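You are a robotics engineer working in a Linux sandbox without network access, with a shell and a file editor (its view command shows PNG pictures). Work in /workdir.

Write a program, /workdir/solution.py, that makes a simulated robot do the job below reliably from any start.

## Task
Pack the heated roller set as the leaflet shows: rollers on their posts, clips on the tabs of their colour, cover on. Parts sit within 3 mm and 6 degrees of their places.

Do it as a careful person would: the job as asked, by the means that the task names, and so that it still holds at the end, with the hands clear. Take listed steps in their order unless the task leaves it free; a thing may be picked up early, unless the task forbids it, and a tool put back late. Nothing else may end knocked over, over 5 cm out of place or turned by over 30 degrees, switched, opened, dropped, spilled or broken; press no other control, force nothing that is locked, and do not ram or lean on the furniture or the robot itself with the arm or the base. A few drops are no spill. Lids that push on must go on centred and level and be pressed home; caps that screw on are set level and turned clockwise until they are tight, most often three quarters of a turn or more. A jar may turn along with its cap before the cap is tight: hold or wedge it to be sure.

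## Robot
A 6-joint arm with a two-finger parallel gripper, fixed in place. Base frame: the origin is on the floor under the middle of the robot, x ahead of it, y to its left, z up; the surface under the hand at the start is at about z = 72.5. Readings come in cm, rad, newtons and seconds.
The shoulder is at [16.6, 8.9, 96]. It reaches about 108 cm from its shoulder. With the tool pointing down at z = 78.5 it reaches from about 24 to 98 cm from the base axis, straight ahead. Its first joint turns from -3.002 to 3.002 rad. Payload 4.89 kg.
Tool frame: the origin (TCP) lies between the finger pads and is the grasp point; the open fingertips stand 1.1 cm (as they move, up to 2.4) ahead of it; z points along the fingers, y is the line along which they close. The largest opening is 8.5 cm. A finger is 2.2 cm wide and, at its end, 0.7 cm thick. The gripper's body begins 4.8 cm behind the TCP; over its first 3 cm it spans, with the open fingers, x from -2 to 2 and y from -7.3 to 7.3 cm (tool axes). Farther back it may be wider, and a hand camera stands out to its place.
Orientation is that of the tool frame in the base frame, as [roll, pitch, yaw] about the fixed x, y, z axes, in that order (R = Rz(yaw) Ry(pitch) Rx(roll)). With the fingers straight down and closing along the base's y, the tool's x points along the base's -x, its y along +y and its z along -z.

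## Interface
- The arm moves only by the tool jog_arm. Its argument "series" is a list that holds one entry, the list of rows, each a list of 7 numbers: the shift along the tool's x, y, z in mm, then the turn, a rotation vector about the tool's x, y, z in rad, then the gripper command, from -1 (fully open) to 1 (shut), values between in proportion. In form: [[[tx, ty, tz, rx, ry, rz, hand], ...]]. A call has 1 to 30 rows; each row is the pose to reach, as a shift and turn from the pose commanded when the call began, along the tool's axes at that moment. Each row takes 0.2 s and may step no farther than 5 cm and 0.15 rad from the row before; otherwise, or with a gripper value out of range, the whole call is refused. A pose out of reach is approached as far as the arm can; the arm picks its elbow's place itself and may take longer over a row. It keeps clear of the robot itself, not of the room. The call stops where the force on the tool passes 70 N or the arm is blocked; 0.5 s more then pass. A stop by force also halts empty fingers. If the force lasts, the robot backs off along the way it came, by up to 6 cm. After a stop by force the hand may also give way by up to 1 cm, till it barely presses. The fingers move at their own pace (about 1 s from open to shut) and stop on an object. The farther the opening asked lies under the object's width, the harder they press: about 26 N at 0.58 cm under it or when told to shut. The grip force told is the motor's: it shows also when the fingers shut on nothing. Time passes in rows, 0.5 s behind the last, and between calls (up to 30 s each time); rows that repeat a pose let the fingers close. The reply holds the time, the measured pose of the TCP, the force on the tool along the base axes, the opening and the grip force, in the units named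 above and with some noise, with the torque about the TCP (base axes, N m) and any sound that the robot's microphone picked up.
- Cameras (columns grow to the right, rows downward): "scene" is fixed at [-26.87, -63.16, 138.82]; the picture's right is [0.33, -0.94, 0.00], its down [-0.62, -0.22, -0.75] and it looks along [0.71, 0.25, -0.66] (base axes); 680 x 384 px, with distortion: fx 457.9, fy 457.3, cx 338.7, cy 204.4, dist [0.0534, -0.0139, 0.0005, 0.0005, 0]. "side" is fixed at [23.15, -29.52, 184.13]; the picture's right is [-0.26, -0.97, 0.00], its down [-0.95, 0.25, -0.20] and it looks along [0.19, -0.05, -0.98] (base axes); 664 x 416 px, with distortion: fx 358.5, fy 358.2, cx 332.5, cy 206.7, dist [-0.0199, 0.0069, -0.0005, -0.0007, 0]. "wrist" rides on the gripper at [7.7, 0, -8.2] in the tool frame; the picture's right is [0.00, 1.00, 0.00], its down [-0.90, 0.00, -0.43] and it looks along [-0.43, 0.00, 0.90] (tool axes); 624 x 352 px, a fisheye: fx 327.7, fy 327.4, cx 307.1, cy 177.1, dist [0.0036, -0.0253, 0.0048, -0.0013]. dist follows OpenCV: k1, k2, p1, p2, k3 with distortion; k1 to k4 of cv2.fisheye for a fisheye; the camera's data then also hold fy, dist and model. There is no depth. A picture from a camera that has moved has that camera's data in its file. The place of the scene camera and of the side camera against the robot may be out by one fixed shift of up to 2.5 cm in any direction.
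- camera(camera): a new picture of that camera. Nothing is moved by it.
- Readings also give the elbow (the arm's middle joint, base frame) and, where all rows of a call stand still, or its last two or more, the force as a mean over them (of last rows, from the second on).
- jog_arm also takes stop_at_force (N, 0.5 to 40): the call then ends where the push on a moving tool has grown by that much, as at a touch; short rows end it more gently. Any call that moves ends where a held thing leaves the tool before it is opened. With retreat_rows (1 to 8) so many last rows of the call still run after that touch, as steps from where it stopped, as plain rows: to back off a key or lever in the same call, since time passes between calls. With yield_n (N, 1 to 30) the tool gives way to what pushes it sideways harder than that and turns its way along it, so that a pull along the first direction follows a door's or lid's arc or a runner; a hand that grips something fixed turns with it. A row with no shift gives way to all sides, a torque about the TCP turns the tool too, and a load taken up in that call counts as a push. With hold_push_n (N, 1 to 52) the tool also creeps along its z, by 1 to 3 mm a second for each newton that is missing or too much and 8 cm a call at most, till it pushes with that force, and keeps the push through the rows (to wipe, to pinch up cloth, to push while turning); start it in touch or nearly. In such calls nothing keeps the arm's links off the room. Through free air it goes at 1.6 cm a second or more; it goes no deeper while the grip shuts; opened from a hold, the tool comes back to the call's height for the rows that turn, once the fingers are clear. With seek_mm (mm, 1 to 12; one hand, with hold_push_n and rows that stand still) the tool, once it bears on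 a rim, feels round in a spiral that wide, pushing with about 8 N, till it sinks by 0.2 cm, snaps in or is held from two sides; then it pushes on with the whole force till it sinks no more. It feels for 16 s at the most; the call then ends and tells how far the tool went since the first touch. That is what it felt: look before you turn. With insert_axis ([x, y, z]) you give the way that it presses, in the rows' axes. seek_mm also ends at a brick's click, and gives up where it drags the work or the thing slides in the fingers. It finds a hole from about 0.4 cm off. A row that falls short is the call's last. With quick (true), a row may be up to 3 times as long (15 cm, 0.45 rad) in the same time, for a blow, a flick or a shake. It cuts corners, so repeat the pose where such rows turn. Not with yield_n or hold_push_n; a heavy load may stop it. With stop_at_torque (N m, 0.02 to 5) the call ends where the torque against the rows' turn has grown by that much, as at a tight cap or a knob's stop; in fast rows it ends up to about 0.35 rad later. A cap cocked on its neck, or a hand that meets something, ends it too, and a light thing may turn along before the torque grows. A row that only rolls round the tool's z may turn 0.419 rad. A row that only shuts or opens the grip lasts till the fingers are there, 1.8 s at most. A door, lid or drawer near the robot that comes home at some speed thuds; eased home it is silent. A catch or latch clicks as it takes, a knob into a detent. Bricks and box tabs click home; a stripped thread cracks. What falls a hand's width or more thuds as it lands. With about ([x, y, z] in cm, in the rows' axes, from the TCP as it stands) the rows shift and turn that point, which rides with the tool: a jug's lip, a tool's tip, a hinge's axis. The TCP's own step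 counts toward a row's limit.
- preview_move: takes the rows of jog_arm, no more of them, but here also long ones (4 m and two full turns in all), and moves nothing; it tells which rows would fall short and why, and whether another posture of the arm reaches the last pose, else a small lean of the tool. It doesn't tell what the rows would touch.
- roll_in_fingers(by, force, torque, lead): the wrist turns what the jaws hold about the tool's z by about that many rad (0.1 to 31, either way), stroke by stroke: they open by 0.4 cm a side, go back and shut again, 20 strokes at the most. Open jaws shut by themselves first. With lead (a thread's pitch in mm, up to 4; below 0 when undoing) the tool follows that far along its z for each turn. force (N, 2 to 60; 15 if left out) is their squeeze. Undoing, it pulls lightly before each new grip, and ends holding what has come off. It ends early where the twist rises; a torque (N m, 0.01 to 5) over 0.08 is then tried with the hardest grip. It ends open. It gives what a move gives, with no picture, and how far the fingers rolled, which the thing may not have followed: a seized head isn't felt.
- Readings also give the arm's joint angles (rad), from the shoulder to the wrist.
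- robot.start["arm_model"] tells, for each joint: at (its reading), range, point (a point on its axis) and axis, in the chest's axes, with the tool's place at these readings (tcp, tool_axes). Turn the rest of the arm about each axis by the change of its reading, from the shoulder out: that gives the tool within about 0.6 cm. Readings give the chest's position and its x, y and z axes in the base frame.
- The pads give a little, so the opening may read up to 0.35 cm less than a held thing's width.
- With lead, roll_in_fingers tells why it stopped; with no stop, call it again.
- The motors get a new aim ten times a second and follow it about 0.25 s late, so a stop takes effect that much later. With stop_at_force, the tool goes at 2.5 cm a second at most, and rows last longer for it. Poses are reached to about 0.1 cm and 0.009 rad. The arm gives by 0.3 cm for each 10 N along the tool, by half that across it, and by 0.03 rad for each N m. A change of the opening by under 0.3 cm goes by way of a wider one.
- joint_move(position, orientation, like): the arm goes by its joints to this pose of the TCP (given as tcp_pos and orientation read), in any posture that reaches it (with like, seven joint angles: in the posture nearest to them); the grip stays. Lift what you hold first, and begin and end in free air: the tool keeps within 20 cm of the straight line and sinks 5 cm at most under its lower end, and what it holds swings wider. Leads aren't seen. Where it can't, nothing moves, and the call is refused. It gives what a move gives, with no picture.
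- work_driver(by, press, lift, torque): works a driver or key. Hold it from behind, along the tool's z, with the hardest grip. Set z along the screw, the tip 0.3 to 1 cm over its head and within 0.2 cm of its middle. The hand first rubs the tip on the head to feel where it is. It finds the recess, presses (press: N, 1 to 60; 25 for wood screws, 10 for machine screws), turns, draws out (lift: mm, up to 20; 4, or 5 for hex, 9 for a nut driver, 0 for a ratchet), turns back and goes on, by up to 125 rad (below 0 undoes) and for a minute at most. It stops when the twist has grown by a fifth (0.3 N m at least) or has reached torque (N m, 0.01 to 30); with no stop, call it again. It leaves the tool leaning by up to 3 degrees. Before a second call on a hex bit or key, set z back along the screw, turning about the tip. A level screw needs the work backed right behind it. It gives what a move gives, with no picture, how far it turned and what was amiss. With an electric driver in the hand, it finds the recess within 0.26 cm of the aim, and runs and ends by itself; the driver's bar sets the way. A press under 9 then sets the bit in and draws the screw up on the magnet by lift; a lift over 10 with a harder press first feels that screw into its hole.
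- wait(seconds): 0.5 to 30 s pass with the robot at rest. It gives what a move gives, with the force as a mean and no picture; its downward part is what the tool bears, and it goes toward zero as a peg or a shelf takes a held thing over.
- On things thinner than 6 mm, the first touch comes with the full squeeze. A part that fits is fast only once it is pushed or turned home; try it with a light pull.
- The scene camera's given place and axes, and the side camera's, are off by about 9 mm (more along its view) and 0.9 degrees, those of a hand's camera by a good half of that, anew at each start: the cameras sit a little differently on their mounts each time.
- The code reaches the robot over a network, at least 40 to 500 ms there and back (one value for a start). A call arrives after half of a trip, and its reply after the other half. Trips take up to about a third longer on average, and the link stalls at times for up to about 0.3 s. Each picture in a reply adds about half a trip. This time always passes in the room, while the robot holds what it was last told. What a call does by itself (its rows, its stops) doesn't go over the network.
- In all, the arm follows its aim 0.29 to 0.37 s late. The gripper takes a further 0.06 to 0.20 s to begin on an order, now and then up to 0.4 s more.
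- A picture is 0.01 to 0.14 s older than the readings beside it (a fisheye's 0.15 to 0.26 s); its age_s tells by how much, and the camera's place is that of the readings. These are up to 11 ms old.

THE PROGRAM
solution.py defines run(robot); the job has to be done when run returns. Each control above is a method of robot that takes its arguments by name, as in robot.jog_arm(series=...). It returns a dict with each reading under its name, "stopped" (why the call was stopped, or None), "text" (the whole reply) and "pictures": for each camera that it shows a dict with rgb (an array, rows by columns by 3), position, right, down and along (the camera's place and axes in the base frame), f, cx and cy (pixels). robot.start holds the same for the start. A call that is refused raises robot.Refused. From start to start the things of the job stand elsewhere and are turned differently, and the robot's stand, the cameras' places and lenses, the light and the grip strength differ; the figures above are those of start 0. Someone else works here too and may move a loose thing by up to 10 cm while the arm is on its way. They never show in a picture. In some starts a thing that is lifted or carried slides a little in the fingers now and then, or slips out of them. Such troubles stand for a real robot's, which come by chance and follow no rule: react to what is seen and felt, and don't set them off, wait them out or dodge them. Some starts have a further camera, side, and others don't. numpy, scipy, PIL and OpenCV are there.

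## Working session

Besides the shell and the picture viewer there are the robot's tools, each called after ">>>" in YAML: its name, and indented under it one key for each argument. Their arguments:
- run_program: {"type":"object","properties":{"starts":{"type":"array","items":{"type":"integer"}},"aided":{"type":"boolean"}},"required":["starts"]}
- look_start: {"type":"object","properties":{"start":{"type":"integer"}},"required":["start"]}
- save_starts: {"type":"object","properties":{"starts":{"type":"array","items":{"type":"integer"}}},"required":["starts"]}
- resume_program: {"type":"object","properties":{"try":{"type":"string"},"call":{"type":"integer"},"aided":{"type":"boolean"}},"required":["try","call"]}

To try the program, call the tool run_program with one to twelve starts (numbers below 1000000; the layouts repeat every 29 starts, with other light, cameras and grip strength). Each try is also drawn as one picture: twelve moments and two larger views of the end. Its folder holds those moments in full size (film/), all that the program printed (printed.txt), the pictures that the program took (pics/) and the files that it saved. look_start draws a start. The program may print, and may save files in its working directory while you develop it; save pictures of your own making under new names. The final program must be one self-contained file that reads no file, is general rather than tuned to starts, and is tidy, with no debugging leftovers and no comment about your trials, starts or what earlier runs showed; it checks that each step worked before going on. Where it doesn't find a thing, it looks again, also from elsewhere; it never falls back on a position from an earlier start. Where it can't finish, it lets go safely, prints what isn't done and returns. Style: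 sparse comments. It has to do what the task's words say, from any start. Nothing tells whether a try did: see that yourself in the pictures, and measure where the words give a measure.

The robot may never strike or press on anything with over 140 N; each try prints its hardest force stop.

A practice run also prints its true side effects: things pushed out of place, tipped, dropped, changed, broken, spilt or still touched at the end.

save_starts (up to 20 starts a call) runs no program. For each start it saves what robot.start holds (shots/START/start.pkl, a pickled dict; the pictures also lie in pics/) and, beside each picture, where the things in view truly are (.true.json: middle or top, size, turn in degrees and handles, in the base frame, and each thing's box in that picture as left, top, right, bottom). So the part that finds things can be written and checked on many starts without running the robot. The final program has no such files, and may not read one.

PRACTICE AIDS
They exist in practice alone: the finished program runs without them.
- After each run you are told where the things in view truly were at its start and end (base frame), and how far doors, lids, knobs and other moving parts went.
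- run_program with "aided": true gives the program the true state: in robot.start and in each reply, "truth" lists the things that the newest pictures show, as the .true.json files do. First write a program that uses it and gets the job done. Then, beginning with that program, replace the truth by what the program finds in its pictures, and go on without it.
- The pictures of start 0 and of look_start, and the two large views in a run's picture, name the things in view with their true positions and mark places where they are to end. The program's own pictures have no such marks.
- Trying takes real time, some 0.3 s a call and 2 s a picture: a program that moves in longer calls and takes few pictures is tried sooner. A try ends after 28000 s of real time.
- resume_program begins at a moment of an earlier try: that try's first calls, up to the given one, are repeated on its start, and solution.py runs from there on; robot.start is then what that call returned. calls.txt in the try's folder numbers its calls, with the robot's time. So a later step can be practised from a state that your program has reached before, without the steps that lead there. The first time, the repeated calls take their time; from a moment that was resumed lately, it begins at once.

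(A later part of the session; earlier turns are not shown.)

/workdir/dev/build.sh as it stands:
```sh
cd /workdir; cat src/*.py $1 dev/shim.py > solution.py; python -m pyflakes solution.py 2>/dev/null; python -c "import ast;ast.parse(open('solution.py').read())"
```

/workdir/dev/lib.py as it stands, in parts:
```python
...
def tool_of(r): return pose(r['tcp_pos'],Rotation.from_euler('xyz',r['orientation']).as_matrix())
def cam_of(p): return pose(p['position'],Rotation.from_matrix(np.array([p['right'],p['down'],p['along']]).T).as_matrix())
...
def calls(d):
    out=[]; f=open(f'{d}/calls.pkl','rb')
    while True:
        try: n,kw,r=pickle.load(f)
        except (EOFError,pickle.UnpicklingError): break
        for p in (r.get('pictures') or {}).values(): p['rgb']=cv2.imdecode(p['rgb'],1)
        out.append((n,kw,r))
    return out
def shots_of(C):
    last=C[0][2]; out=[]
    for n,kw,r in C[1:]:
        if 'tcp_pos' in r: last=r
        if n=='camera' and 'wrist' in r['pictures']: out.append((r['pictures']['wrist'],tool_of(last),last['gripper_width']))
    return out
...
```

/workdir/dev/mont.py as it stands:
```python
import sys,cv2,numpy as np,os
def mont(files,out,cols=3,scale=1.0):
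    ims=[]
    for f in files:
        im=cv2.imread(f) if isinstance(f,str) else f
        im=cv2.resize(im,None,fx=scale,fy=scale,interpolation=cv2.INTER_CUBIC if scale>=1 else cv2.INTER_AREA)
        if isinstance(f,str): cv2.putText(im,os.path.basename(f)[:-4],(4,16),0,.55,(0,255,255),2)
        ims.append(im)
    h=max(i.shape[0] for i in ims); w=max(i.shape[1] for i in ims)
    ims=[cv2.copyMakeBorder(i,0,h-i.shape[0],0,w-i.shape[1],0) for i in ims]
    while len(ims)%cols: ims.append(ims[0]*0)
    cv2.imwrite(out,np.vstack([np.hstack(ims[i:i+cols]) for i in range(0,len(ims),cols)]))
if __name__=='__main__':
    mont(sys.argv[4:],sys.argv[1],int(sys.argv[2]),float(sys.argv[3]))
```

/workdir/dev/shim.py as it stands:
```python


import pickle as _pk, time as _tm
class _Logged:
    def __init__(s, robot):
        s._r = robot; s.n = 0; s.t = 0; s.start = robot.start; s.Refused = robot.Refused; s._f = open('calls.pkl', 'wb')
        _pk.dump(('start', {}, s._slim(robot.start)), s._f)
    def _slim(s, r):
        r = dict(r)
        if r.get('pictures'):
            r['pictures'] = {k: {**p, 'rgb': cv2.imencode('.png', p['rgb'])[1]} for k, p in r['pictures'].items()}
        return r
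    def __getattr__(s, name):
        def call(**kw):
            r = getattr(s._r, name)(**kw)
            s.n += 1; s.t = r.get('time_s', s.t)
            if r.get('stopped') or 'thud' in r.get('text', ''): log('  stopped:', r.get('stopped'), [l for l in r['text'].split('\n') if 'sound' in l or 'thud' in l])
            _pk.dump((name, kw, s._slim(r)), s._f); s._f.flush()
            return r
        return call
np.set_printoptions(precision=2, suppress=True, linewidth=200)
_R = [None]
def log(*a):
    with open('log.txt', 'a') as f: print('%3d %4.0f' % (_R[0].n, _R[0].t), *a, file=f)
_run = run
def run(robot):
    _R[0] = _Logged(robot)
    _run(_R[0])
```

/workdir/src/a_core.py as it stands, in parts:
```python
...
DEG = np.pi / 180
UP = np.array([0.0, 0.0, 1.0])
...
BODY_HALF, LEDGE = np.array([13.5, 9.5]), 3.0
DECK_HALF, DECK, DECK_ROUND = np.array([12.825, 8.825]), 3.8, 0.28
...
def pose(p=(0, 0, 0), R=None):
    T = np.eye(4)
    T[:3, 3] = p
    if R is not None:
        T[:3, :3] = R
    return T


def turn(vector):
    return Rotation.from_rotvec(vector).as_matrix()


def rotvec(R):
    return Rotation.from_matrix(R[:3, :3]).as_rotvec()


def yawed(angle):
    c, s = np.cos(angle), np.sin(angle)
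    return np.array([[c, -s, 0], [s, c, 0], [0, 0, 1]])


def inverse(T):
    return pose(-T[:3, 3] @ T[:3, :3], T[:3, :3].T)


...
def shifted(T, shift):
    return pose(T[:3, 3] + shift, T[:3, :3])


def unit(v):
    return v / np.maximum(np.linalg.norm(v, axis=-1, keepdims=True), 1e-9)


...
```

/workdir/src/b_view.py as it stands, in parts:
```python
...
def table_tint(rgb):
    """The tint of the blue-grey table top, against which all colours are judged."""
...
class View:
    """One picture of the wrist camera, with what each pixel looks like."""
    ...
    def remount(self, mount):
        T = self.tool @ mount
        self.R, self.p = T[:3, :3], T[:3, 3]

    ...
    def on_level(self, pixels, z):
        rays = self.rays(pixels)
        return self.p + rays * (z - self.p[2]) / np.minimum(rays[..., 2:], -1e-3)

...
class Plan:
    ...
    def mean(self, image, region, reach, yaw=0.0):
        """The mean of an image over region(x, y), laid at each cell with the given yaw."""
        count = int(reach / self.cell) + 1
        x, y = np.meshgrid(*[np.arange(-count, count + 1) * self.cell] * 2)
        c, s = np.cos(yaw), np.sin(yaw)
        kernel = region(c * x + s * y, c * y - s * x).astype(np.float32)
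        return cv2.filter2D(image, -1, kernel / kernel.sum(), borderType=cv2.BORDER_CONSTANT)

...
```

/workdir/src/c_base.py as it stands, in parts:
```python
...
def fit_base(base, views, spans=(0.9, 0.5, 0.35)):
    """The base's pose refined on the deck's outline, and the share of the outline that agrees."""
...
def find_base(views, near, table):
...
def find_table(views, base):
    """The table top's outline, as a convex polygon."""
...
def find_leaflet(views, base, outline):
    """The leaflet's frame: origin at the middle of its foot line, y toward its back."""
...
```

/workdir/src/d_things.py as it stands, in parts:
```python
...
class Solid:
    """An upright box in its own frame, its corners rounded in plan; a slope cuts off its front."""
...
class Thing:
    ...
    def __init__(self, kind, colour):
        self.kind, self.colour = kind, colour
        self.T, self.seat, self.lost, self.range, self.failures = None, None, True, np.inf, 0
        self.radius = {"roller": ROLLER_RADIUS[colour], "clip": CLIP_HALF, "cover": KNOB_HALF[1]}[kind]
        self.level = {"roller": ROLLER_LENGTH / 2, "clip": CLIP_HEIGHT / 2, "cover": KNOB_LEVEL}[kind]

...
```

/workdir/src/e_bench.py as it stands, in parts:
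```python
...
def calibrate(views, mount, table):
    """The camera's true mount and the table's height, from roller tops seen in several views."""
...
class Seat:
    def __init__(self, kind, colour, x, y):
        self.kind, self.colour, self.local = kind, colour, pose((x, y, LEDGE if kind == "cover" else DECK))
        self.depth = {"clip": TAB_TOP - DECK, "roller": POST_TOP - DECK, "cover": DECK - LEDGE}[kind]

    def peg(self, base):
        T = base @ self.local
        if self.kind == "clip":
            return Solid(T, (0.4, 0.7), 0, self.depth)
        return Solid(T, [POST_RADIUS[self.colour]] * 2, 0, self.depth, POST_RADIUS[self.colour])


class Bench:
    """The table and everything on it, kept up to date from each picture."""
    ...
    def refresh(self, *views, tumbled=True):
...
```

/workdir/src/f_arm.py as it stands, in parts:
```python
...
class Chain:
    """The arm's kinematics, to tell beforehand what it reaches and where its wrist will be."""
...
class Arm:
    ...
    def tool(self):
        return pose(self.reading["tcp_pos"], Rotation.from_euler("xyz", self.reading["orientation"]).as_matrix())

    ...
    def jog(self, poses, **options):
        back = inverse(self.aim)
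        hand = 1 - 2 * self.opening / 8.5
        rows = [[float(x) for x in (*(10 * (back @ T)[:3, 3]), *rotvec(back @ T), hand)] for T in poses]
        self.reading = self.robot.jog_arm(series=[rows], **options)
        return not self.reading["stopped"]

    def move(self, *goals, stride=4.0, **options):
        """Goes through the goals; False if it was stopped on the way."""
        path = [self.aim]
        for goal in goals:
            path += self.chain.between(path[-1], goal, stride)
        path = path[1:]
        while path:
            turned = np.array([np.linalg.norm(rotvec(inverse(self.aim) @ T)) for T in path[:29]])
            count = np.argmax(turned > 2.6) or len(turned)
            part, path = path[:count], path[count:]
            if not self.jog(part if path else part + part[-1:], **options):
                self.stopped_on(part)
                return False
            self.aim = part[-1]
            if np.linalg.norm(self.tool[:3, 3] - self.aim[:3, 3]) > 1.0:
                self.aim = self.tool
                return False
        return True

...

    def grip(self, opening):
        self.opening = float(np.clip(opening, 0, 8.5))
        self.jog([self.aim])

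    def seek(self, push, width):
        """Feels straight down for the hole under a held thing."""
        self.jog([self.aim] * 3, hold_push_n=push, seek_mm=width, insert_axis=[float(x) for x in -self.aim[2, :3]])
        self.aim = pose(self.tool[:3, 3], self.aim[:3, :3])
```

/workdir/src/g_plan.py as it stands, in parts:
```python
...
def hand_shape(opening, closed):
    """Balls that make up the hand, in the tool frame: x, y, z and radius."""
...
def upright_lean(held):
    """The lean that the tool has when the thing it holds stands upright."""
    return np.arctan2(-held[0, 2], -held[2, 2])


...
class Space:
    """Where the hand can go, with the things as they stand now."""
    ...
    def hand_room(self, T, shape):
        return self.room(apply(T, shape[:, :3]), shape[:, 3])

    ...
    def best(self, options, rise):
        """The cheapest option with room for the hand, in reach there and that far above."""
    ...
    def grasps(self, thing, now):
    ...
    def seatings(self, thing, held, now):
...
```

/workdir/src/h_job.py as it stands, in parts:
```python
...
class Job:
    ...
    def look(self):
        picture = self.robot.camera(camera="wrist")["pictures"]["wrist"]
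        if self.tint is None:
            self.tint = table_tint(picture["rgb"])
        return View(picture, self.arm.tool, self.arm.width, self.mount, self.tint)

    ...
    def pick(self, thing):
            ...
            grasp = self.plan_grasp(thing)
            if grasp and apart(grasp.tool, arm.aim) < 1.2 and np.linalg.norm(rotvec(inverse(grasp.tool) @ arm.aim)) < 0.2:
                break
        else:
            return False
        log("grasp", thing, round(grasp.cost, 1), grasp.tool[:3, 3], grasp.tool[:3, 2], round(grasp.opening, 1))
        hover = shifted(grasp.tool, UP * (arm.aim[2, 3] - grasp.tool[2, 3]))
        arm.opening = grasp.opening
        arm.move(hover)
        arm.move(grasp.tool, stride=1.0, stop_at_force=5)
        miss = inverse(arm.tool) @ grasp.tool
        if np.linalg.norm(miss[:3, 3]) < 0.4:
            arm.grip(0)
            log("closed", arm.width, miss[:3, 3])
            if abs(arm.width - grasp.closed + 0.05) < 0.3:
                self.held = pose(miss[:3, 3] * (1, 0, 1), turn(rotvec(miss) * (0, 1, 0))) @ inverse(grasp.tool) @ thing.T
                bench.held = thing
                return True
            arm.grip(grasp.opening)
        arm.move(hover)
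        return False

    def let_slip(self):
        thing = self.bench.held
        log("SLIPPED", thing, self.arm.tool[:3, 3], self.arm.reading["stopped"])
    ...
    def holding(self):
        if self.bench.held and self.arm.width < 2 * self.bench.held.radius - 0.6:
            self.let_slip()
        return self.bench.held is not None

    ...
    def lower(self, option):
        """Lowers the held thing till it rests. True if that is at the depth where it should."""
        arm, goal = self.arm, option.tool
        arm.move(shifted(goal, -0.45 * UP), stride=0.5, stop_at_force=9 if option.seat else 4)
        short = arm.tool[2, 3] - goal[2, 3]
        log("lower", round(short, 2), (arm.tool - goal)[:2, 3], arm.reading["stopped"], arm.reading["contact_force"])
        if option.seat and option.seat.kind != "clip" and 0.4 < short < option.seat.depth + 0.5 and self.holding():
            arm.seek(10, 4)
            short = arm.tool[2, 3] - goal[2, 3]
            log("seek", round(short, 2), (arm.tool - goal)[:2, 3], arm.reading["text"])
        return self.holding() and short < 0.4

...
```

View /workdir/start0/pics/000_scene.png

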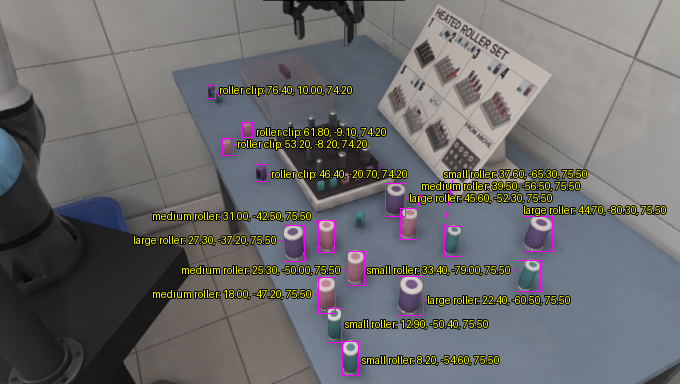

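```bash
cd /workdir/runs/007_start0; wc -l log.txt; sed -n '1,60p' log.txt | cut -c1-170; echo ...; awk '{print $3}' log.txt | sort | uniq -c; tail -20 log.txt | cut -c1-170; cat printed.txt | tail
```

```text
354 log.txt
 13   26 settle True [ 6.76  0.23 -7.78] [ 55.5  -34.29  72.28] -135.05 0.77
 20   67 settle True [ 6.91  0.29 -8.05] [ 55.49 -34.28  72.6 ] -135.0 0.77
 22   93 examine a purple clip 1.015 [ 46.42 -20.7   72.6 ] [0. 0. 1.]
 22   93 grasp a purple clip 0.0 [ 46.42 -20.7   76.1 ] [ 0.  0. -1.] 3.2
 25  101 closed 1.78 [ 0.   -0.03  0.04]
 25  101 place a purple clip False 2.3 [ 19.49 -70.28  76.14] [ 0. -0. -1.]
 27  107 grip a purple clip 0.983 [ 0.21  0.   -0.33] [0.  1.2 0. ]
 28  112   stopped: stopped in row 18: the force on the tool changed by as much as was asked; the commanded pose now lies on the row's line, as far along as the tool got 
 28  112 lower -0.0 [-0.05  0.02] stopped in row 18: the force on the tool changed by as much as was asked; the commanded pose now lies on the row's line, as far along as
 33  121 examine a pink clip 1.003 [53.23 -8.15 72.6 ] [0. 0. 1.]
 33  121 grasp a pink clip 0.1 [53.23 -8.15 76.1 ] [ 0.  0. -1.] 3.2
 36  129 closed 1.81 [ 0.13 -0.07 -0.05]
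 36  129 place a pink clip False 2.8 [67.59 -1.36 76.05] [ 0.01 -0.   -1.  ]
 38  132 grip a pink clip 0.99 [-0.07  0.   -0.09] [-0.   -0.46  0.  ]
 39  137   stopped: stopped in row 18: the force on the tool changed by as much as was asked; the commanded pose now lies on the row's line, as far along as the tool got 
 39  137 lower -0.0 [ 0.19 -0.15] stopped in row 18: the force on the tool changed by as much as was asked; the commanded pose now lies on the row's line, as far along as
 44  144 examine a pink clip 1.005 [61.81 -9.14 72.6 ] [0. 0. 1.]
 44  144 grasp a pink clip 0.1 [61.81 -9.14 76.1 ] [ 0.  0. -1.] 3.2
 47  152 closed 1.79 [ 0.17 -0.04 -0.01]
 47  152 place a pink clip False 2.8 [ 58.62 -10.39  76.09] [ 0. -0. -1.]
 49  155 grip a pink clip 0.989 [ 0.07 -0.   -0.11] [-0.    0.72  0.  ]
 50  160   stopped: stopped in row 18: the force on the tool changed by as much as was asked; the commanded pose now lies on the row's line, as far along as the tool got 
 50  160 lower -0.0 [ 0.1  -0.15] stopped in row 18: the force on the tool changed by as much as was asked; the commanded pose now lies on the row's line, as far along as
 55  168 examine a teal clip 1.019 [74.42  6.71 72.6 ] [0. 0. 1.]
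 55  168 grasp a teal clip 0.4 [74.42  6.71 76.1 ] [ 0.  0. -1.] 3.2
 58  176 closed 1.81 [0.04 0.3  0.  ]
 58  176 place a teal clip False 3.9 [ 10.51 -64.31  76.1 ] [-0.  0. -1.]
 60  183 grip a teal clip 0.964 [ 0.2  0.  -0.2] [ 0.    1.69 -0.  ]
 61  188   stopped: stopped in row 18: the force on the tool changed by as much as was asked; the commanded pose now lies on the row's line, as far along as the tool got 
 61  188 lower -0.16 [-0.28  0.18] stopped in row 18: the force on the tool changed by as much as was asked; the commanded pose now lies on the row's line, as far along a
 66  199 examine a purple clip 1.012 [76.45 10.05 72.6 ] [0. 0. 1.]
 66  199 grasp a purple clip 0.0 [76.45 10.05 76.1 ] [ 0.  0. -1.] 3.2
 71  213 examine a teal clip 1.018 [ 38.9  -46.78  72.6 ] [0. 0. 1.]
 71  213 grasp a teal clip 0.3 [ 38.9  -46.78  76.1 ] [ 0.  0. -1.] 3.2
 74  221 closed 1.79 [-0.17  0.04  0.07]
 74  221 place a teal clip False 2.0 [ 28.33 -70.22  76.16] [ 0. -0. -1.]
 76  225 grip a teal clip 0.981 [ 0.16 -0.   -0.32] [-0.    1.45  0.  ]
 77  230   stopped: stopped in row 18: the force on the tool changed by as much as was asked; the commanded pose now lies on the row's line, as far along as the tool got 
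 77  230 lower 0.01 [-0.41 -0.01] stopped in row 18: the force on the tool changed by as much as was asked; the commanded pose now lies on the row's line, as far along as
 82  236 examine a teal clip 1.017 [ 28.06 -70.28  72.6 ] [0. 0. 1.]
 82  236 grasp a teal clip 0.1 [ 28.06 -70.28  76.1 ] [ 0.  0. -1.] 3.2
 85  244 closed 1.79 [-0.02  0.02  0.  ]
 85  244 place a teal clip False 0.9 [ 28.47 -70.27  76.1 ] [-0.  0. -1.]
 87  247 grip a teal clip 0.985 [-0.16  0.   -0.25] [ 0.   -0.92  0.  ]
 88  252   stopped: stopped in row 18: the force on the tool changed by as much as was asked; the commanded pose now lies on the row's line, as far along as the tool got 
 88  252 lower 0.02 [ 0.03 -0.03] stopped in row 18: the force on the tool changed by as much as was asked; the commanded pose now lies on the row's line, as far along as
 93  260 examine a teal clip 1.015 [ 10.21 -64.09  72.6 ] [0. 0. 1.]
 93  260 grasp a teal clip 0.0 [ 10.21 -64.09  76.1 ] [ 0.  0. -1.] 3.2
 96  267 closed 1.84 [0.09 0.01 0.  ]
 96  267 place a teal clip False 0.0 [ 10.53 -64.35  76.1 ] [-0.  0. -1.]
 98  270 grip a teal clip 0.976 [-0.25  0.   -0.37] [-0.   -0.76 -0.  ]
 99  275   stopped: stopped in row 18: the force on the tool changed by as much as was asked; the commanded pose now lies on the row's line, as far along as the tool got 
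 99  275 lower -0.0 [ 0.06 -0.05] stopped in row 18: the force on the tool changed by as much as was asked; the commanded pose now lies on the row's line, as far along as
104  282 examine a purple clip 1.012 [ 19.44 -70.29  72.6 ] [0. 0. 1.]
104  282 grasp a purple clip 0.0 [ 19.44 -70.29  76.1 ] [ 0.  0. -1.] 3.2
107  290 closed 0.0 [ 0.03 -0.07 -0.07]
111  300 examine a purple clip 1.013 [76.45 10.   72.6 ] [0. 0. 1.]
111  300 grasp a purple clip 0.0 [76.45 10.   76.1 ] [ 0.  0. -1.] 3.2
116  312 examine a pink clip 1.005 [ 58.61 -10.43  72.6 ] [0. 0. 1.]
116  312 grasp a pink clip 0.1 [ 58.61 -10.43  76.1 ] [ 0.  0. -1.] 3.2
...
     33 closed
     47 examine
    143 grasp
     32 grip
     32 lower
     32 place
      1 search
      2 settle
     32 stopped:
837 1906 grasp a teal roller 0.1 [ 37.62 -65.33  78.06] [ 0.  0. -1.] 3.7
842 1918 grasp a teal roller 0.1 [  8.21 -54.64  78.06] [ 0.  0. -1.] 3.7
847 1929 grasp a teal roller 0.0 [ 33.46 -79.05  78.06] [ 0.  0. -1.] 3.7
852 1941 grasp a teal roller 0.2 [ 12.88 -50.45  78.06] [ 0.  0. -1.] 3.7
857 1952 grasp a teal roller 0.1 [ 37.62 -65.33  78.06] [ 0.  0. -1.] 3.7
862 1964 grasp a teal roller 0.1 [  8.22 -54.63  78.06] [ 0.  0. -1.] 3.7
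867 1976 grasp a teal roller 0.0 [ 33.47 -79.05  78.06] [ 0.  0. -1.] 3.7
872 1988 grasp a teal roller 0.2 [ 12.86 -50.46  78.06] [ 0.  0. -1.] 3.7
877 1999 grasp a teal roller 0.1 [ 37.63 -65.32  78.06] [ 0.  0. -1.] 3.7
882 2011 grasp a teal roller 0.1 [  8.22 -54.63  78.06] [ 0.  0. -1.] 3.7
887 2023 grasp a teal roller 0.0 [ 33.48 -79.05  78.06] [ 0.  0. -1.] 3.7
892 2035 grasp a teal roller 0.2 [ 12.89 -50.43  78.06] [ 0.  0. -1.] 3.7
897 2046 grasp a teal roller 0.1 [ 37.62 -65.33  78.06] [ 0.  0. -1.] 3.7
902 2058 grasp a teal roller 0.0 [ 33.46 -79.08  78.06] [ 0.  0. -1.] 3.7
907 2069 grasp a teal roller 0.1 [  8.24 -54.64  78.06] [ 0.  0. -1.] 3.7
912 2080 grasp a teal roller 0.2 [ 12.86 -50.46  78.06] [ 0.  0. -1.] 3.7
917 2092 grasp a teal roller 0.1 [ 37.63 -65.34  78.06] [ 0.  0. -1.] 3.7
922 2102 grasp a teal roller 0.0 [ 33.44 -79.07  78.06] [ 0.  0. -1.] 3.7
927 2114 grasp a teal roller 0.1 [  8.22 -54.66  78.06] [ 0.  0. -1.] 3.7
932 2124 grasp a teal roller 0.2 [ 12.87 -50.45  78.06] [ 0.  0. -1.] 3.7
Not done: a purple roller is not in its place.
Not done: a pink roller is not in its place.
Not done: a pink roller is not in its place.
Not done: a pink roller is not in its place.
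Not done: a pink roller is not in its place.
Not done: a teal roller is not in its place.
Not done: a teal roller is not in its place.
Not done: a teal roller is not in its place.
Not done: a teal roller is not in its place.
Not done: the cover is not in its place.
```

```bash
cd /workdir/dev; cat > t8.py <<'E'
from lib import *
C=calls(sys.argv[1]); a,b=int(sys.argv[2]),int(sys.argv[3])
aim=tool_of(C[0][2])
for i,(n,kw,r) in enumerate(C):
    if i==0 or n!='jog_arm': continue
    row=np.array(kw['series'][0][-1]); goal=aim@pose(row[:3]/10,turn(row[3:6]))
    T=tool_of(r)
    if r['stopped']:
        line=goal[:3,3]-aim[:3,3]; aim=shifted(aim,unit(line)*(unit(line)@(T[:3,3]-aim[:3,3])))
    else: aim=goal
    if a<=i<b: print(i,len(kw['series'][0]),'row',row[:3]/10,row[3:],'err',T[:3,3]-aim[:3,3],rotvec(T[:3,:3]@aim[:3,:3].T)/DEG,'STOP' if r['stopped'] else '',[k for k in kw if k!='series'],round(r['time_s'],1))
E
python t8.py ../runs/007_start0 0 80
```

```text
1 2 row [ 0.   0.  -1.3] [ 0. -0. -0. -1.] err [-0.01  0.03  0.02] [0. 0. 0.]  [] 1.3
2 10 row [ 4.55 -6.49  0.49] [-0.15  0.42  0.7  -1.  ] err [-0.03  0.05  0.03] [ 0.2  -0.05 -0.27]  [] 4.3
4 14 row [ 0.41 20.51  0.19] [-0.7   0.    1.49 -1.  ] err [-0.03  0.13 -0.  ] [ 0.    0.11 -0.1 ]  [] 10.8
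6 8 row [23.56  0.   10.99] [-0.  0.  0. -1.] err [ 0.07  0.07 -0.04] [ 0.    0.11 -0.1 ]  [] 13.9
8 15 row [-34.01  11.17 -16.7 ] [ 0.52 -0.11 -1.49 -1.  ] err [-0.03 -0.08  0.02] [-0.01 -0.21 -0.04]  [] 18.4
10 15 row [10.88 -9.79  3.41] [ 0.56  0.16 -1.47 -1.  ] err [-0.06  0.1   0.03] [ 0.11  0.   -0.03]  [] 22.8
12 8 row [23.56 -0.   10.99] [-0. -0. -0. -1.] err [ 0.04  0.03 -0.04] [ 0.11  0.   -0.03]  [] 25.9
14 25 row [-7.13  8.02  8.19] [-0.67 -0.13  2.49 -1.  ] err [0.01 0.02 0.06] [ 0.13  0.12 -0.02]  [] 50.9
15 15 row [ 3.04 -2.7   5.75] [-0.   -0.15  1.35 -1.  ] err [0.02 0.   0.03] [ 0.09 -0.01  0.08]  [] 54.8
17 22 row [-5.88 -2.84  0.51] [-0.18 -0.   -2.09 -1.  ] err [-0.02  0.04  0.03] [-0.07 -0.07  0.07]  [] 60.8
19 22 row [-5.88 -2.84  0.51] [-0.18  0.   -2.09 -1.  ] err [-0.05  0.01  0.  ] [0.19 0.13 0.13]  [] 66.9
21 16 row [-40.21 -11.23  10.47] [0.05 0.08 1.16 0.25] err [-0.03  0.06  0.02] [ 0.02 -0.12 -0.15]  [] 93.4
23 2 row [ 0.04 -0.03  0.  ] [0.   0.   0.04 0.25] err [-0.05 -0.02  0.04] [-0.05 -0.11 -0.17]  [] 95.7
24 9 row [0.  0.  7.1] [-0.   -0.   -0.    0.25] err [0.01 0.03 0.04] [-0.05 -0.11 -0.17]  ['stop_at_force'] 99.7
25 1 row [0. 0. 0.] [0. 0. 0. 1.] err [0.01 0.03 0.05] [-0.05 -0.11 -0.17]  [] 101.2
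26 21 row [ 19.08 -53.1   -7.64] [ 0.   -0.    0.89  1.  ] err [-0.1   0.05  0.1 ] [-0.1  -0.16 -0.19]  [] 106.6
28 18 row [0.02 0.   8.05] [ 0. -0.  0.  1.] err [-0.05  0.02  0.  ] [-0.2  -0.22 -0.19] STOP ['stop_at_force'] 111.7
29 1 row [0. 0. 0.] [0.   0.   0.   0.34] err [-0.05  0.02  0.  ] [-0.2  -0.22 -0.19]  [] 113.0
30 3 row [-0.01  0.   -6.5 ] [0.   0.   0.   0.34] err [-0.05  0.04 -0.02] [-0.2  -0.22 -0.19]  [] 114.6
32 23 row [36.97 60.27 -0.63] [-0.    0.   -0.29  0.25] err [ 0.13 -0.02 -0.09] [-0.34 -0.23 -0.14]  [] 121.1
34 2 row [-0.03 -0.    0.  ] [0.   0.   0.1  0.25] err [ 0.09 -0.02 -0.09] [-0.36 -0.19 -0.02]  [] 123.3
35 9 row [0.  0.  7.1] [-0.    0.   -0.    0.25] err [ 0.13 -0.05 -0.05] [-0.36 -0.19 -0.02]  ['stop_at_force'] 127.3
36 1 row [0. 0. 0.] [0. 0. 0. 1.] err [ 0.13 -0.05 -0.05] [-0.36 -0.19 -0.02]  [] 129.1
37 10 row [-4.25 15.31 -7.55] [-0.   -0.01 -0.16  1.  ] err [ 0.2  -0.12 -0.19] [-0.04 -0.19 -0.31]  [] 132.1
39 18 row [0.06 0.   8.05] [ 0.  0. -0.  1.] err [ 0.19 -0.15  0.  ] [-0.09 -0.15 -0.31] STOP ['stop_at_force'] 137.1
40 1 row [0. 0. 0.] [0.   0.   0.   0.34] err [ 0.18 -0.15  0.  ] [-0.09 -0.15 -0.31]  [] 138.7
41 3 row [-0.05  0.   -6.5 ] [0.   0.   0.   0.34] err [ 0.16 -0.13  0.05] [-0.04 -0.19 -0.31]  [] 140.3
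43 8 row [-0.56 -9.64 -0.64] [0.   0.01 0.1  0.25] err [ 0.1  -0.22 -0.04] [-0.07 -0.1  -0.34]  [] 143.9
45 2 row [-0.02 -0.04  0.  ] [0.   0.   0.05 0.25] err [ 0.11 -0.17 -0.04] [-0.06 -0.1  -0.3 ]  [] 146.2
46 9 row [0.  0.  7.1] [-0.    0.   -0.    0.25] err [ 0.14 -0.1  -0.01] [-0.1  -0.06 -0.19]  ['stop_at_force'] 150.2
47 1 row [0. 0. 0.] [0. 0. 0. 1.] err [ 0.14 -0.1  -0.01] [-0.1  -0.06 -0.19]  [] 151.8
48 8 row [ 1.17 -3.22 -7.59] [-0.   -0.   -0.15  1.  ] err [ 0.15 -0.09  0.03] [-0.12 -0.28 -0.37]  [] 154.6
50 18 row [0.02 0.   8.05] [0. 0. 0. 1.] err [ 0.1  -0.15  0.  ] [-0.04 -0.19 -0.43] STOP ['stop_at_force'] 159.6
51 1 row [0. 0. 0.] [0.   0.   0.   0.34] err [ 0.09 -0.15  0.  ] [-0.04 -0.19 -0.43]  [] 161.0
52 3 row [-0.01  0.   -6.5 ] [0.   0.   0.   0.34] err [ 0.04 -0.17  0.  ] [-0.12 -0.28 -0.37]  [] 162.6
54 17 row [-1.14 23.3  -0.6 ] [-0.    0.   -1.49  0.25] err [ 0.14 -0.23 -0.01] [-0.15 -0.15 -0.37]  [] 167.8
56 2 row [0.05 0.02 0.  ] [-0.   -0.   -0.01  0.25] err [ 0.19 -0.21 -0.01] [-0.14 -0.15 -0.25]  [] 170.0
57 9 row [0.  0.  7.1] [ 0.   -0.   -0.    0.25] err [ 0.24 -0.18  0.  ] [-0.14 -0.15 -0.25]  ['stop_at_force'] 174.0
58 1 row [0. 0. 0.] [0. 0. 0. 1.] err [ 0.25 -0.18  0.01] [-0.14 -0.15 -0.25]  [] 175.6
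59 30 row [95.46 -3.92 -7.6 ] [-0.    0.    1.84  1.  ] err [-0.33  0.21 -0.11] [ 0.   -0.24 -0.48]  [] 182.8
61 18 row [-0.    0.    8.05] [-0.  0.  0.  1.] err [-0.28  0.18  0.  ] [ 0.   -0.24 -0.48] STOP ['stop_at_force'] 187.9
62 1 row [0. 0. 0.] [0.   0.   0.   0.34] err [-0.29  0.18  0.  ] [ 0.   -0.24 -0.48]  [] 189.3
63 3 row [ 0.   0.  -6.5] [ 0.    0.   -0.    0.34] err [-0.3   0.22  0.07] [ 0.   -0.24 -0.48]  [] 190.9
65 30 row [31.48 94.33 -0.76] [ 0.   -0.   -1.35  0.25] err [ 0.25 -0.34  0.27] [-0.08 -0.44 -0.62]  [] 198.9
67 2 row [ 0.03 -0.06  0.  ] [0.   0.   0.03 0.25] err [ 0.3  -0.36  0.29] [-0.2  -0.47 -0.33]  [] 201.2
68 9 row [0.  0.  7.1] [-0.    0.   -0.    0.25] err [ 0.33 -0.35  0.2 ] [-0.2  -0.47 -0.33]  ['stop_at_force'] 205.2
69 3 row [ 0.   0.  -7.1] [-0.    0.   -0.    0.25] err [ 0.38 -0.31  0.23] [-0.2  -0.47 -0.33]  [] 206.8
70 23 row [ 51.69 -44.48  -0.  ] [0.   0.   0.09 0.25] err [-0.12 -0.01 -0.01] [ 0.02 -0.29 -0.41]  [] 212.8
72 2 row [-0.05  0.06  0.  ] [0.   0.   0.05 0.25] err [-0.16 -0.06  0.  ] [ 0.07 -0.28 -0.54]  [] 215.2
73 9 row [0.  0.  7.1] [-0.   -0.    0.    0.25] err [-0.17 -0.06  0.06] [ 0.07 -0.28 -0.54]  ['stop_at_force'] 219.3
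74 1 row [0. 0. 0.] [0. 0. 0. 1.] err [-0.17 -0.06  0.08] [ 0.07 -0.28 -0.54]  [] 220.9
75 13 row [ 13.7  -21.76  -7.66] [ 0.   -0.    0.49  1.  ] err [-0.45  0.1   0.1 ] [-0.01 -0.3  -0.43]  [] 224.6
77 18 row [0.04 0.   8.05] [-0. -0. -0.  1.] err [-0.41 -0.01  0.  ] [-0.01 -0.3  -0.43] STOP ['stop_at_force'] 229.7
78 1 row [0. 0. 0.] [0.   0.   0.   0.34] err [-0.42 -0.01  0.  ] [-0.01 -0.3  -0.43]  [] 231.7
79 3 row [-0.06  0.01 -6.5 ] [-0.    0.   -0.    0.34] err [-0.35  0.04  0.07] [-0.01 -0.3  -0.43]  [] 233.3
```

```bash
cd /workdir/dev; cat > t9.py <<'E'
from lib import *
C=calls(sys.argv[1])
def sim(mode,kp=0,kr=0,N=330):
    aim=tool_of(C[0][2]); E=[]
    for i,(n,kw,r) in enumerate(C[:N]):
        if i==0 or n!='jog_arm': continue
        row=np.array(kw['series'][0][-1]); goal=aim@pose(row[:3]/10,turn(row[3:6]))
        T=tool_of(r)
        if r['stopped']:
            line=goal[:3,3]-aim[:3,3]; aim=shifted(aim,unit(line)*(unit(line)@(T[:3,3]-aim[:3,3])))
            if mode in(1,3): aim[:3,:3]=T[:3,:3]
            if mode in(2,3): aim[:3,3]=T[:3,3]
            continue
        aim=goal
        e=np.r_[T[:3,3]-aim[:3,3],rotvec(T[:3,:3]@aim[:3,:3].T)/DEG]
        E.append(np.r_[e,np.linalg.norm(row[:3])/10,i,'stop_at_force' in kw])
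        if np.linalg.norm(row[:6])>1e-6: aim=pose(aim[:3,3]+kp*e[:3],turn(kr*e[3:]*DEG)@aim[:3,:3])
    return np.array(E)
np.set_printoptions(precision=3)
for m in range(4):
    E=sim(m); print(m,np.sqrt((E[:,:6]**2).mean(0)))
E=sim(0,N=2000)
for i in range(0,len(E),40): print(E[i:i+40,7].mean(),E[i:i+40,3:6].mean(0),E[i:i+40,3:6].std(0))
for kp in (0.3,0.6,1):
  for kr in (0.1,0.3,0.6,1):
    E=sim(0,kp,kr); d=E[E[:,8]>0]; L=E[E[:,6]>15]; print(kp,kr,'desc',np.sqrt((d[:,:6]**2).mean(0)),'long',np.sqrt((L[:,:3]**2).mean(0)))
E
python t9.py ../runs/007_start0
```

```text
0 [0.294 0.228 0.319 0.188 0.464 0.347]
1 [0.073 0.254 0.054 0.091 0.129 0.099]
2 [0.239 0.179 0.318 0.188 0.464 0.347]
3 [0.041 0.041 0.054 0.091 0.129 0.099]
33.675 [-0.069 -0.126 -0.202] [0.134 0.12  0.171]
94.925 [ 0.122 -0.424 -0.315] [0.133 0.129 0.118]
154.75 [ 0.206 -0.621 -0.378] [0.085 0.135 0.08 ]
212.325 [ 0.15  -0.492 -0.418] [0.128 0.112 0.102]
274.35 [ 0.157 -0.402 -0.277] [0.106 0.117 0.136]
336.3 [ 0.258 -0.505 -0.269] [0.105 0.045 0.11 ]
396.4 [ 0.306 -0.61  -0.176] [0.099 0.094 0.203]
452.3 [ 0.236 -0.526 -0.149] [0.096 0.116 0.136]
504.5 [ 0.371 -0.444 -0.112] [0.133 0.09  0.117]
554.5 [ 0.297 -0.502 -0.166] [0.13  0.137 0.119]
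604.5 [ 0.271 -0.406 -0.146] [0.102 0.102 0.131]
654.5 [ 0.322 -0.459 -0.139] [0.098 0.174 0.114]
704.5 [ 0.255 -0.375 -0.09 ] [0.185 0.125 0.103]
754.5 [ 0.296 -0.439 -0.147] [0.105 0.14  0.169]
804.5 [ 0.293 -0.434 -0.21 ] [0.113 0.108 0.106]
854.5 [ 0.299 -0.459 -0.158] [0.13  0.078 0.102]
904.5 [ 0.215 -0.45  -0.139] [0.088 0.089 0.11 ]
933.1666666666666 [ 0.343 -0.487  0.038] [0.138 0.034 0.055]
0.3 0.1 desc [0.05  0.033 0.043 0.112 0.127 0.107] long [0.085 0.073 0.084]
0.3 0.3 desc [0.043 0.035 0.046 0.065 0.082 0.084] long [0.066 0.062 0.081]
0.3 0.6 desc [0.047 0.038 0.047 0.031 0.043 0.055] long [0.072 0.068 0.073]
0.3 1 desc [0.051 0.041 0.048 0.023 0.035 0.02 ] long [0.081 0.075 0.071]
0.6 0.1 desc [0.049 0.038 0.049 0.112 0.127 0.107] long [0.095 0.079 0.083]
0.6 0.3 desc [0.047 0.04  0.05  0.065 0.082 0.084] long [0.071 0.065 0.079]
0.6 0.6 desc [0.048 0.042 0.051 0.031 0.043 0.055] long [0.072 0.068 0.074]
0.6 1 desc [0.049 0.044 0.051 0.023 0.035 0.02 ] long [0.078 0.073 0.073]
1 0.1 desc [0.053 0.047 0.054 0.112 0.127 0.107] long [0.109 0.086 0.086]
1 0.3 desc [0.053 0.049 0.054 0.065 0.082 0.084] long [0.083 0.075 0.083]
1 0.6 desc [0.054 0.05  0.054 0.031 0.043 0.055] long [0.083 0.078 0.078]
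1 1 desc [0.054 0.051 0.054 0.023 0.035 0.02 ] long [0.088 0.081 0.078]
```

```bash
cd /workdir; python - <<'E'
import re
def sub(f,a,b):
    s=open(f).read(); assert s.count(a)==1,(f,a,s.count(a)); open(f,'w').write(s.replace(a,b))
sub('src/e_bench.py','''        self.kind, self.colour, self.local = kind, colour, pose((x, y, LEDGE if kind == "cover" else DECK))
''','''        self.kind, self.colour = kind, colour
        self.local = pose((x, y, LEDGE if kind == "cover" else DECK), yawed(np.pi / 2 * (kind == "clip")))
''')
sub('src/e_bench.py','Solid(T, (0.4, 0.7), 0, self.depth)','Solid(T, (0.7, 0.4), 0, self.depth)')
s=open('src/f_arm.py').read()
a=s.index('            if not self.jog(part if path'); b=s.index('    def grip(self')
s=s[:a]+'''            done = self.jog(part if path else part + part[-1:], **options)
            miss = inverse(part[-1]) @ self.tool
            if not done or np.linalg.norm(miss[:3, 3]) > 1.0:
                self.aim = self.tool
                return False
            self.aim = part[-1] @ pose(0.4 * miss[:3, 3], turn(0.3 * rotvec(miss)))
        return True

'''+s[b:]
s=s.replace('''        self.aim = pose(self.tool[:3, 3], self.aim[:3, :3])
''','''        self.aim = self.tool
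''')
open('src/f_arm.py','w').write(s)
sub('src/h_job.py','''        arm.move(hover)
        arm.move(grasp.tool, stride=1.0, stop_at_force=5)
''','''        arm.move(hover, grasp.tool, stride=1.0, stop_at_force=5)
''')
sub('src/h_job.py','''            arm.grip(grasp.opening)
        arm.move(hover)
        return False
''','''            arm.grip(grasp.opening)
        log("missed", miss[:3, 3])
        arm.move(shifted(hover, 4 * UP))
        bench.refresh(self.look())
        return False
''')
sub('src/h_job.py','return self.holding() and short < 0.4','return self.holding() and short < 0.4')
sub('dev/shim.py','''            r = getattr(s._r, name)(**kw)
''','''            if s.n > 380: raise RuntimeError('call cap')
            r = getattr(s._r, name)(**kw)
''')
sub('dev/shim.py','''if r.get('stopped') or 'thud' in r.get('text', ''): log('  stopped:', r.get('stopped'), [l for l in r['text'].split('\\n') if 'sound' in l or 'thud' in l])''','''snd = [l for l in r['text'].split('\\n') if 'sound' in l or 'thud' in l]
            if snd or (r.get('stopped') and 'as much as was asked' not in r['stopped']): log('  stopped:', r.get('stopped'), snd)''')
sub('src/h_job.py','arm.reading["stopped"], arm.reading["contact_force"])','bool(arm.reading["stopped"]), arm.reading["contact_force"], arm.width)')
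E
cat dev/t7.py
```

```text
from lib import *
for s in map(int,sys.argv[1:]):
    C=calls(f'../runs/006_start{s}'); S=C[0][2]; M=inverse(tool_of(S))@cam_of(S['pictures']['wrist'])
    sh=shots_of(C); tint=table_tint(sh[0][0]['rgb']); V=[View(p,T,w,M,tint) for p,T,w in sh]
    b=find_base(V[:1],V[0].on_level(V[0].middle,72.5),72.5)
    M2,z,ok=calibrate(V,M,72.5)
    for v in V: v.remount(M2)
    b[2,3]=z; b,sh_=fit_base(b,V,(1.5,.9,.5,.35))
    o=find_table(V,b); B=Bench(b,o,find_leaflet(V,b,o)); B.refresh(*V,tumbled=False); ch=Chain(S); out=[]; t=time.time()
    for th in B.standing():
        sp=Space(B,ch,th); g=sp.best(sp.grasps(th,tool_of(S)),13)
        out.append(th.kind[0]+('X' if g is None else '%.0f'%g.cost+('/%d'%(np.arccos(-g.tool[2,2])/DEG) if g.tool[2,2]>-.999 else '')))
    print(s,' '.join(out),[str(x) for x in B.missing()],'%.1f'%(time.time()-t))
```

```bash
cd /workdir/dev; cat >> lib.py <<'E'
def surveyed(s):
    C=calls(f'/workdir/runs/006_start{s}'); S=C[0][2]; M=inverse(tool_of(S))@cam_of(S['pictures']['wrist'])
    sh=shots_of(C); tint=table_tint(sh[0][0]['rgb']); V=[View(p,T,w,M,tint) for p,T,w in sh]
    b=find_base(V[:1],V[0].on_level(V[0].middle,72.5),72.5)
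    M2,z,ok=calibrate(V,M,72.5)
    for v in V: v.remount(M2)
    b[2,3]=z; b,sh_=fit_base(b,V,(1.5,.9,.5,.35))
    o=find_table(V,b); B=Bench(b,o,find_leaflet(V,b,o)); B.refresh(*V,tumbled=False)
    return S,B,Chain(S),V
E
cat > t10.py <<'E'
from lib import *
for s in map(int,sys.argv[1:]):
    S,B,ch,V=surveyed(s); out=[]; t=time.time(); now=tool_of(S)
    for th in B.things:
        if th.lost: out.append('?'); continue
        sp=Space(B,ch,th); g=sp.best(sp.grasps(th,now),13)
        if g is None: out.append('X'); continue
        held=inverse(g.tool)@th.T; B.held=th; sp=Space(B,ch); o=sp.best(sp.seatings(th,held,g.tool),8); B.held=None
        if o is None: out.append('S%d'%(upright_lean(held)/DEG)); continue
        room=sp.hand_room(o.tool,hand_shape(round(o.opening,1),round(o.closed,1)))
        th.T=B.base@o.seat.local; th.seat=o.seat; now=o.tool
        out.append(th.kind[0]+'%.0f:%.1f'%(o.cost,room)+('/%d'%(upright_lean(held)/DEG) if g.tool[2,2]>-.999 else ''))
    print(s,' '.join(out),'%.1f'%(time.time()-t))
E
python t10.py 0 1 2 3 4 5 6 7 8 9 10 11
```

```text
0 c3:0.6 c3:0.6 c3:0.6 c3:0.6 c3:0.6 c3:0.6 r1:1.2 r1:1.2 r1:1.2 r1:1.2 r1:1.0 r1:1.1 r1:1.1 r1:1.1 r1:1.0 r1:1.1 r1:1.0 r1:1.0 c1:1.3 3.6
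1 c3:0.6 c3:0.6 c3:0.6 c3:0.6 c3:0.6 c1:0.9 r1:1.2 r1:1.2 r1:1.2 r1:1.2/7 r1:1.0 r1:1.0 r1:1.0 r1:1.1 r1:1.0 r1:1.1 r1:1.0 r1:1.0 c1:1.3 4.4
2 c3:0.6 c3:0.6 c3:0.6 c3:0.6 c3:0.6 c2:0.7/28 r1:1.2 r1:1.2 r1:1.2 r1:1.2 r1:1.0 r1:1.1 r1:1.1 r1:1.1 r1:1.0 r1:1.0 r1:1.0 r1:1.0 c1:1.2/7 3.0
3 c3:0.6 c3:0.6 c3:0.6 c3:0.6 c3:0.6 c3:0.6 r1:1.2 r1:1.2 r1:1.2 r1:1.2 r1:1.0 r1:1.1 r1:1.1 r1:1.1/21 r1:1.0 r1:1.0 r1:1.1/7 r1:1.0 c1:1.3 9.4
4 c3:0.6 c3:0.6 c3:0.6 c3:0.6 c3:0.6 c5:0.3/-7 r1:1.2 r1:1.2 r1:1.2 r1:1.2 r1:1.0 r1:1.1 r1:1.1 r1:1.1 r1:1.0 r1:1.0 r1:1.0 r1:1.0 c1:1.3 2.8
5 c3:0.6 c3:0.6 c3:0.6 c3:0.6 c3:0.6 c3:0.6 r1:1.2 r1:1.2 r1:1.2 r1:1.2 r1:1.0 r1:1.1 r1:1.1 r1:1.1 r1:1.0 r1:1.0 r1:1.0 r1:1.0 c1:1.2/7 4.3
6 c3:0.6 c3:0.6 c3:0.6 c3:0.6 c3:0.9/13 c4:0.4/7 r1:1.2 r1:1.1/28 r1:1.2/7 r1:1.2 r1:1.0 r1:1.0 r1:1.1 r1:1.1 r1:1.0 r1:1.0 r1:1.0 ? c1:1.3 6.9
7 c3:0.6 c3:0.6 c3:0.6 c3:0.6 c3:0.6 c3:0.6 r1:1.2 r1:1.2 r1:1.2 r1:1.2 r1:1.0 r1:1.1 r1:1.1 r1:1.1 r1:1.0 r1:1.0 r1:1.0 r1:1.0 c1:1.3 2.6
8 c3:0.6 c3:0.6 c3:0.6 c1:0.9 c3:0.6 c3:0.6 r1:1.2 r1:1.2 r1:1.2 r1:1.2 r1:1.0 r1:1.1 r1:1.1 r1:1.1 r1:1.0 r1:1.0 r1:1.0 r1:1.0 c1:1.3 2.9
9 c3:0.6 S0 c3:0.6 c3:0.6 c3:0.6 c5:0.3/-7 r1:1.1 r1:1.2 r1:1.2 ? r1:1.0 r1:1.1 r1:1.1 r1:1.1 r1:1.0 r1:1.0 r1:1.0 r1:1.0 c1:1.3 2.7
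10 S7 c3:0.6 c3:0.6 c3:0.6 c3:0.6 c3:0.6 r1:1.1 r1:1.2 r1:1.2 r1:1.2 r1:1.0 r1:1.0 r1:1.1 r1:1.1 r1:1.0 r1:1.1 r1:1.1 r1:1.0 c1:1.3 3.0
11 c3:0.6/-7 c3:0.6 c3:0.6 S0 S42 S-42 r1:1.2 r1:1.2 r1:1.2 r1:1.2 r1:1.0 r1:1.1 r1:1.1 r1:1.1 r1:1.0 r1:1.0 r1:1.0 r1:1.1 c1:1.3 2.9
```

```bash
cd /workdir; sh dev/build.sh
```

```text
(no output)
```

>>> run_program:
  starts: [0]

```text
start 0: the program ran to its end; ended at 145 s after 46 calls; force stops 0; side effects: hr clip is still touched; picture: runs/008_start0/film.png
truly, at the start (base frame, cm): large roller middle [22.4, -60.5, 75.5], turned -60.0 degrees; large roller middle [45.6, -52.3, 75.5], turned 178.0 degrees; large roller middle [44.7, -80.3, 75.5], turned -26.0 degrees; large roller middle [27.3, -37.2, 75.5], turned 54.0 degrees; medium roller middle [18.0, -47.2, 75.5], turned -87.0 degrees; medium roller middle [39.5, -56.5, 75.5], turned -168.0 degrees; medium roller middle [31.0, -42.5, 75.5], turned -32.0 degrees; medium roller middle [25.3, -50.0, 75.5], turned 78.0 degrees; small roller middle [37.6, -65.3, 75.5], turned -168.0 degrees; small roller middle [33.4, -79.0, 75.5], turned 20.0 degrees; small roller middle [8.2, -54.6, 75.5], turned -2.0 degrees; small roller middle [12.9, -50.4, 75.5], turned -150.0 degrees; roller clip middle [46.4, -20.7, 74.2], turned 81.0 degrees; roller clip middle [76.4, 10.0, 74.2], turned 106.0 degrees; roller clip middle [53.2, -8.2, 74.2], turned -139.0 degrees; roller clip middle [61.8, -9.1, 74.2], turned 42.0 degrees
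truly, at the end (base frame, cm): large roller middle [22.4, -60.5, 75.5], turned -60.0 degrees; large roller middle [45.6, -52.3, 75.5], turned 178.0 degrees; large roller middle [44.7, -80.3, 75.5], turned -26.0 degrees; large roller middle [27.3, -37.2, 75.5], turned 54.0 degrees; medium roller middle [18.0, -47.2, 75.5], turned -87.0 degrees; medium roller middle [39.5, -56.5, 75.5], turned -168.0 degrees; medium roller middle [31.0, -42.5, 75.5], turned -32.0 degrees; medium roller middle [25.3, -50.0, 75.5], turned 78.0 degrees; small roller middle [37.6, -65.3, 75.5], turned -168.0 degrees; small roller middle [33.4, -79.0, 75.5], turned 20.0 degrees; small roller middle [8.2, -54.6, 75.5], turned -2.0 degrees; small roller middle [12.9, -50.4, 75.5], turned -150.0 degrees; roller clip middle [52.9, -47.0, 78.0], turned 45.0 degrees; roller clip middle [76.4, 10.0, 74.2], turned 106.0 degrees; roller clip middle [48.9, -42.9, 78.0], turned -135.0 degrees; roller clip middle [46.9, -40.9, 83.6], turned 45.0 degrees
Not done: a pink clip could not be put down.
```

```bash
cd /workdir/runs/008_start0; cut -c1-200 log.txt; ls pics | tail -5
```

```text
 13   25 settle True [ 6.85  0.37 -8.08] [ 55.52 -34.3   72.74] -135.15 0.72
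 20   61 settle True [ 6.89  0.29 -7.92] [ 55.47 -34.28  72.49] -135.03 0.77
 22   87 examine a purple clip 1.015 [ 46.43 -20.72  72.49] [0. 0. 1.]
 22   87 grasp a purple clip 0.0 [ 46.43 -20.72  75.99] [ 0.  0. -1.] 3.2
 24   94 closed 1.79 [ 0.02  0.06 -0.02]
 24   94 place a purple clip True 3.0 [ 52.92 -47.03  79.77] [ 0. -0. -1.]
 26   97 grip a purple clip 0.981 [-0.15 -0.   -0.25] [-0.   -1.43  0.  ]
 26   97 base [-0.01  0.01] 0.18 0.71
 27  102 lower -0.01 [0.03 0.  ] True [0.1, -0.2, 1.1] 1.79
 30  105 verify a purple clip (array([-0.01,  0.01]), np.float64(-0.8))
 32  110 examine a pink clip 1.005 [53.19 -8.18 72.49] [0. 0. 1.]
 32  110 grasp a pink clip 0.1 [53.19 -8.18 75.99] [ 0.  0. -1.] 3.2
 34  116 closed 1.81 [ 0.11 -0.03  0.07]
 34  116 place a pink clip True 2.5 [ 48.92 -43.02  79.86] [-0.  0. -1.]
 36  121 grip a pink clip 0.963 [-0.11 -0.    0.06] [-0.    1.89 -0.  ]
 36  121 base [-0.02  0.01] 0.03 0.69
 37  125 lower 0.0 [0.03 0.04] True [-1.0, -0.2, -0.1] 1.81
 40  128 verify a pink clip (array([0.16, 0.04]), np.float64(-1.1))
 42  133 examine a pink clip 0.999 [61.82 -9.14 72.49] [0. 0. 1.]
 42  133 grasp a pink clip 0.1 [61.82 -9.14 75.99] [ 0.  0. -1.] 3.2
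 44  140 closed 1.79 [0.03 0.01 0.03]
 44  140 place a pink clip True 2.7 [ 46.83 -40.93  79.82] [ 0. -0. -1.]
 46  144 grip a pink clip 0.972 [0.6  0.   1.05] [0.   8.25 0.  ]
052_wrist.png
055_wrist.json
055_wrist.png
060_wrist.json
060_wrist.png
```

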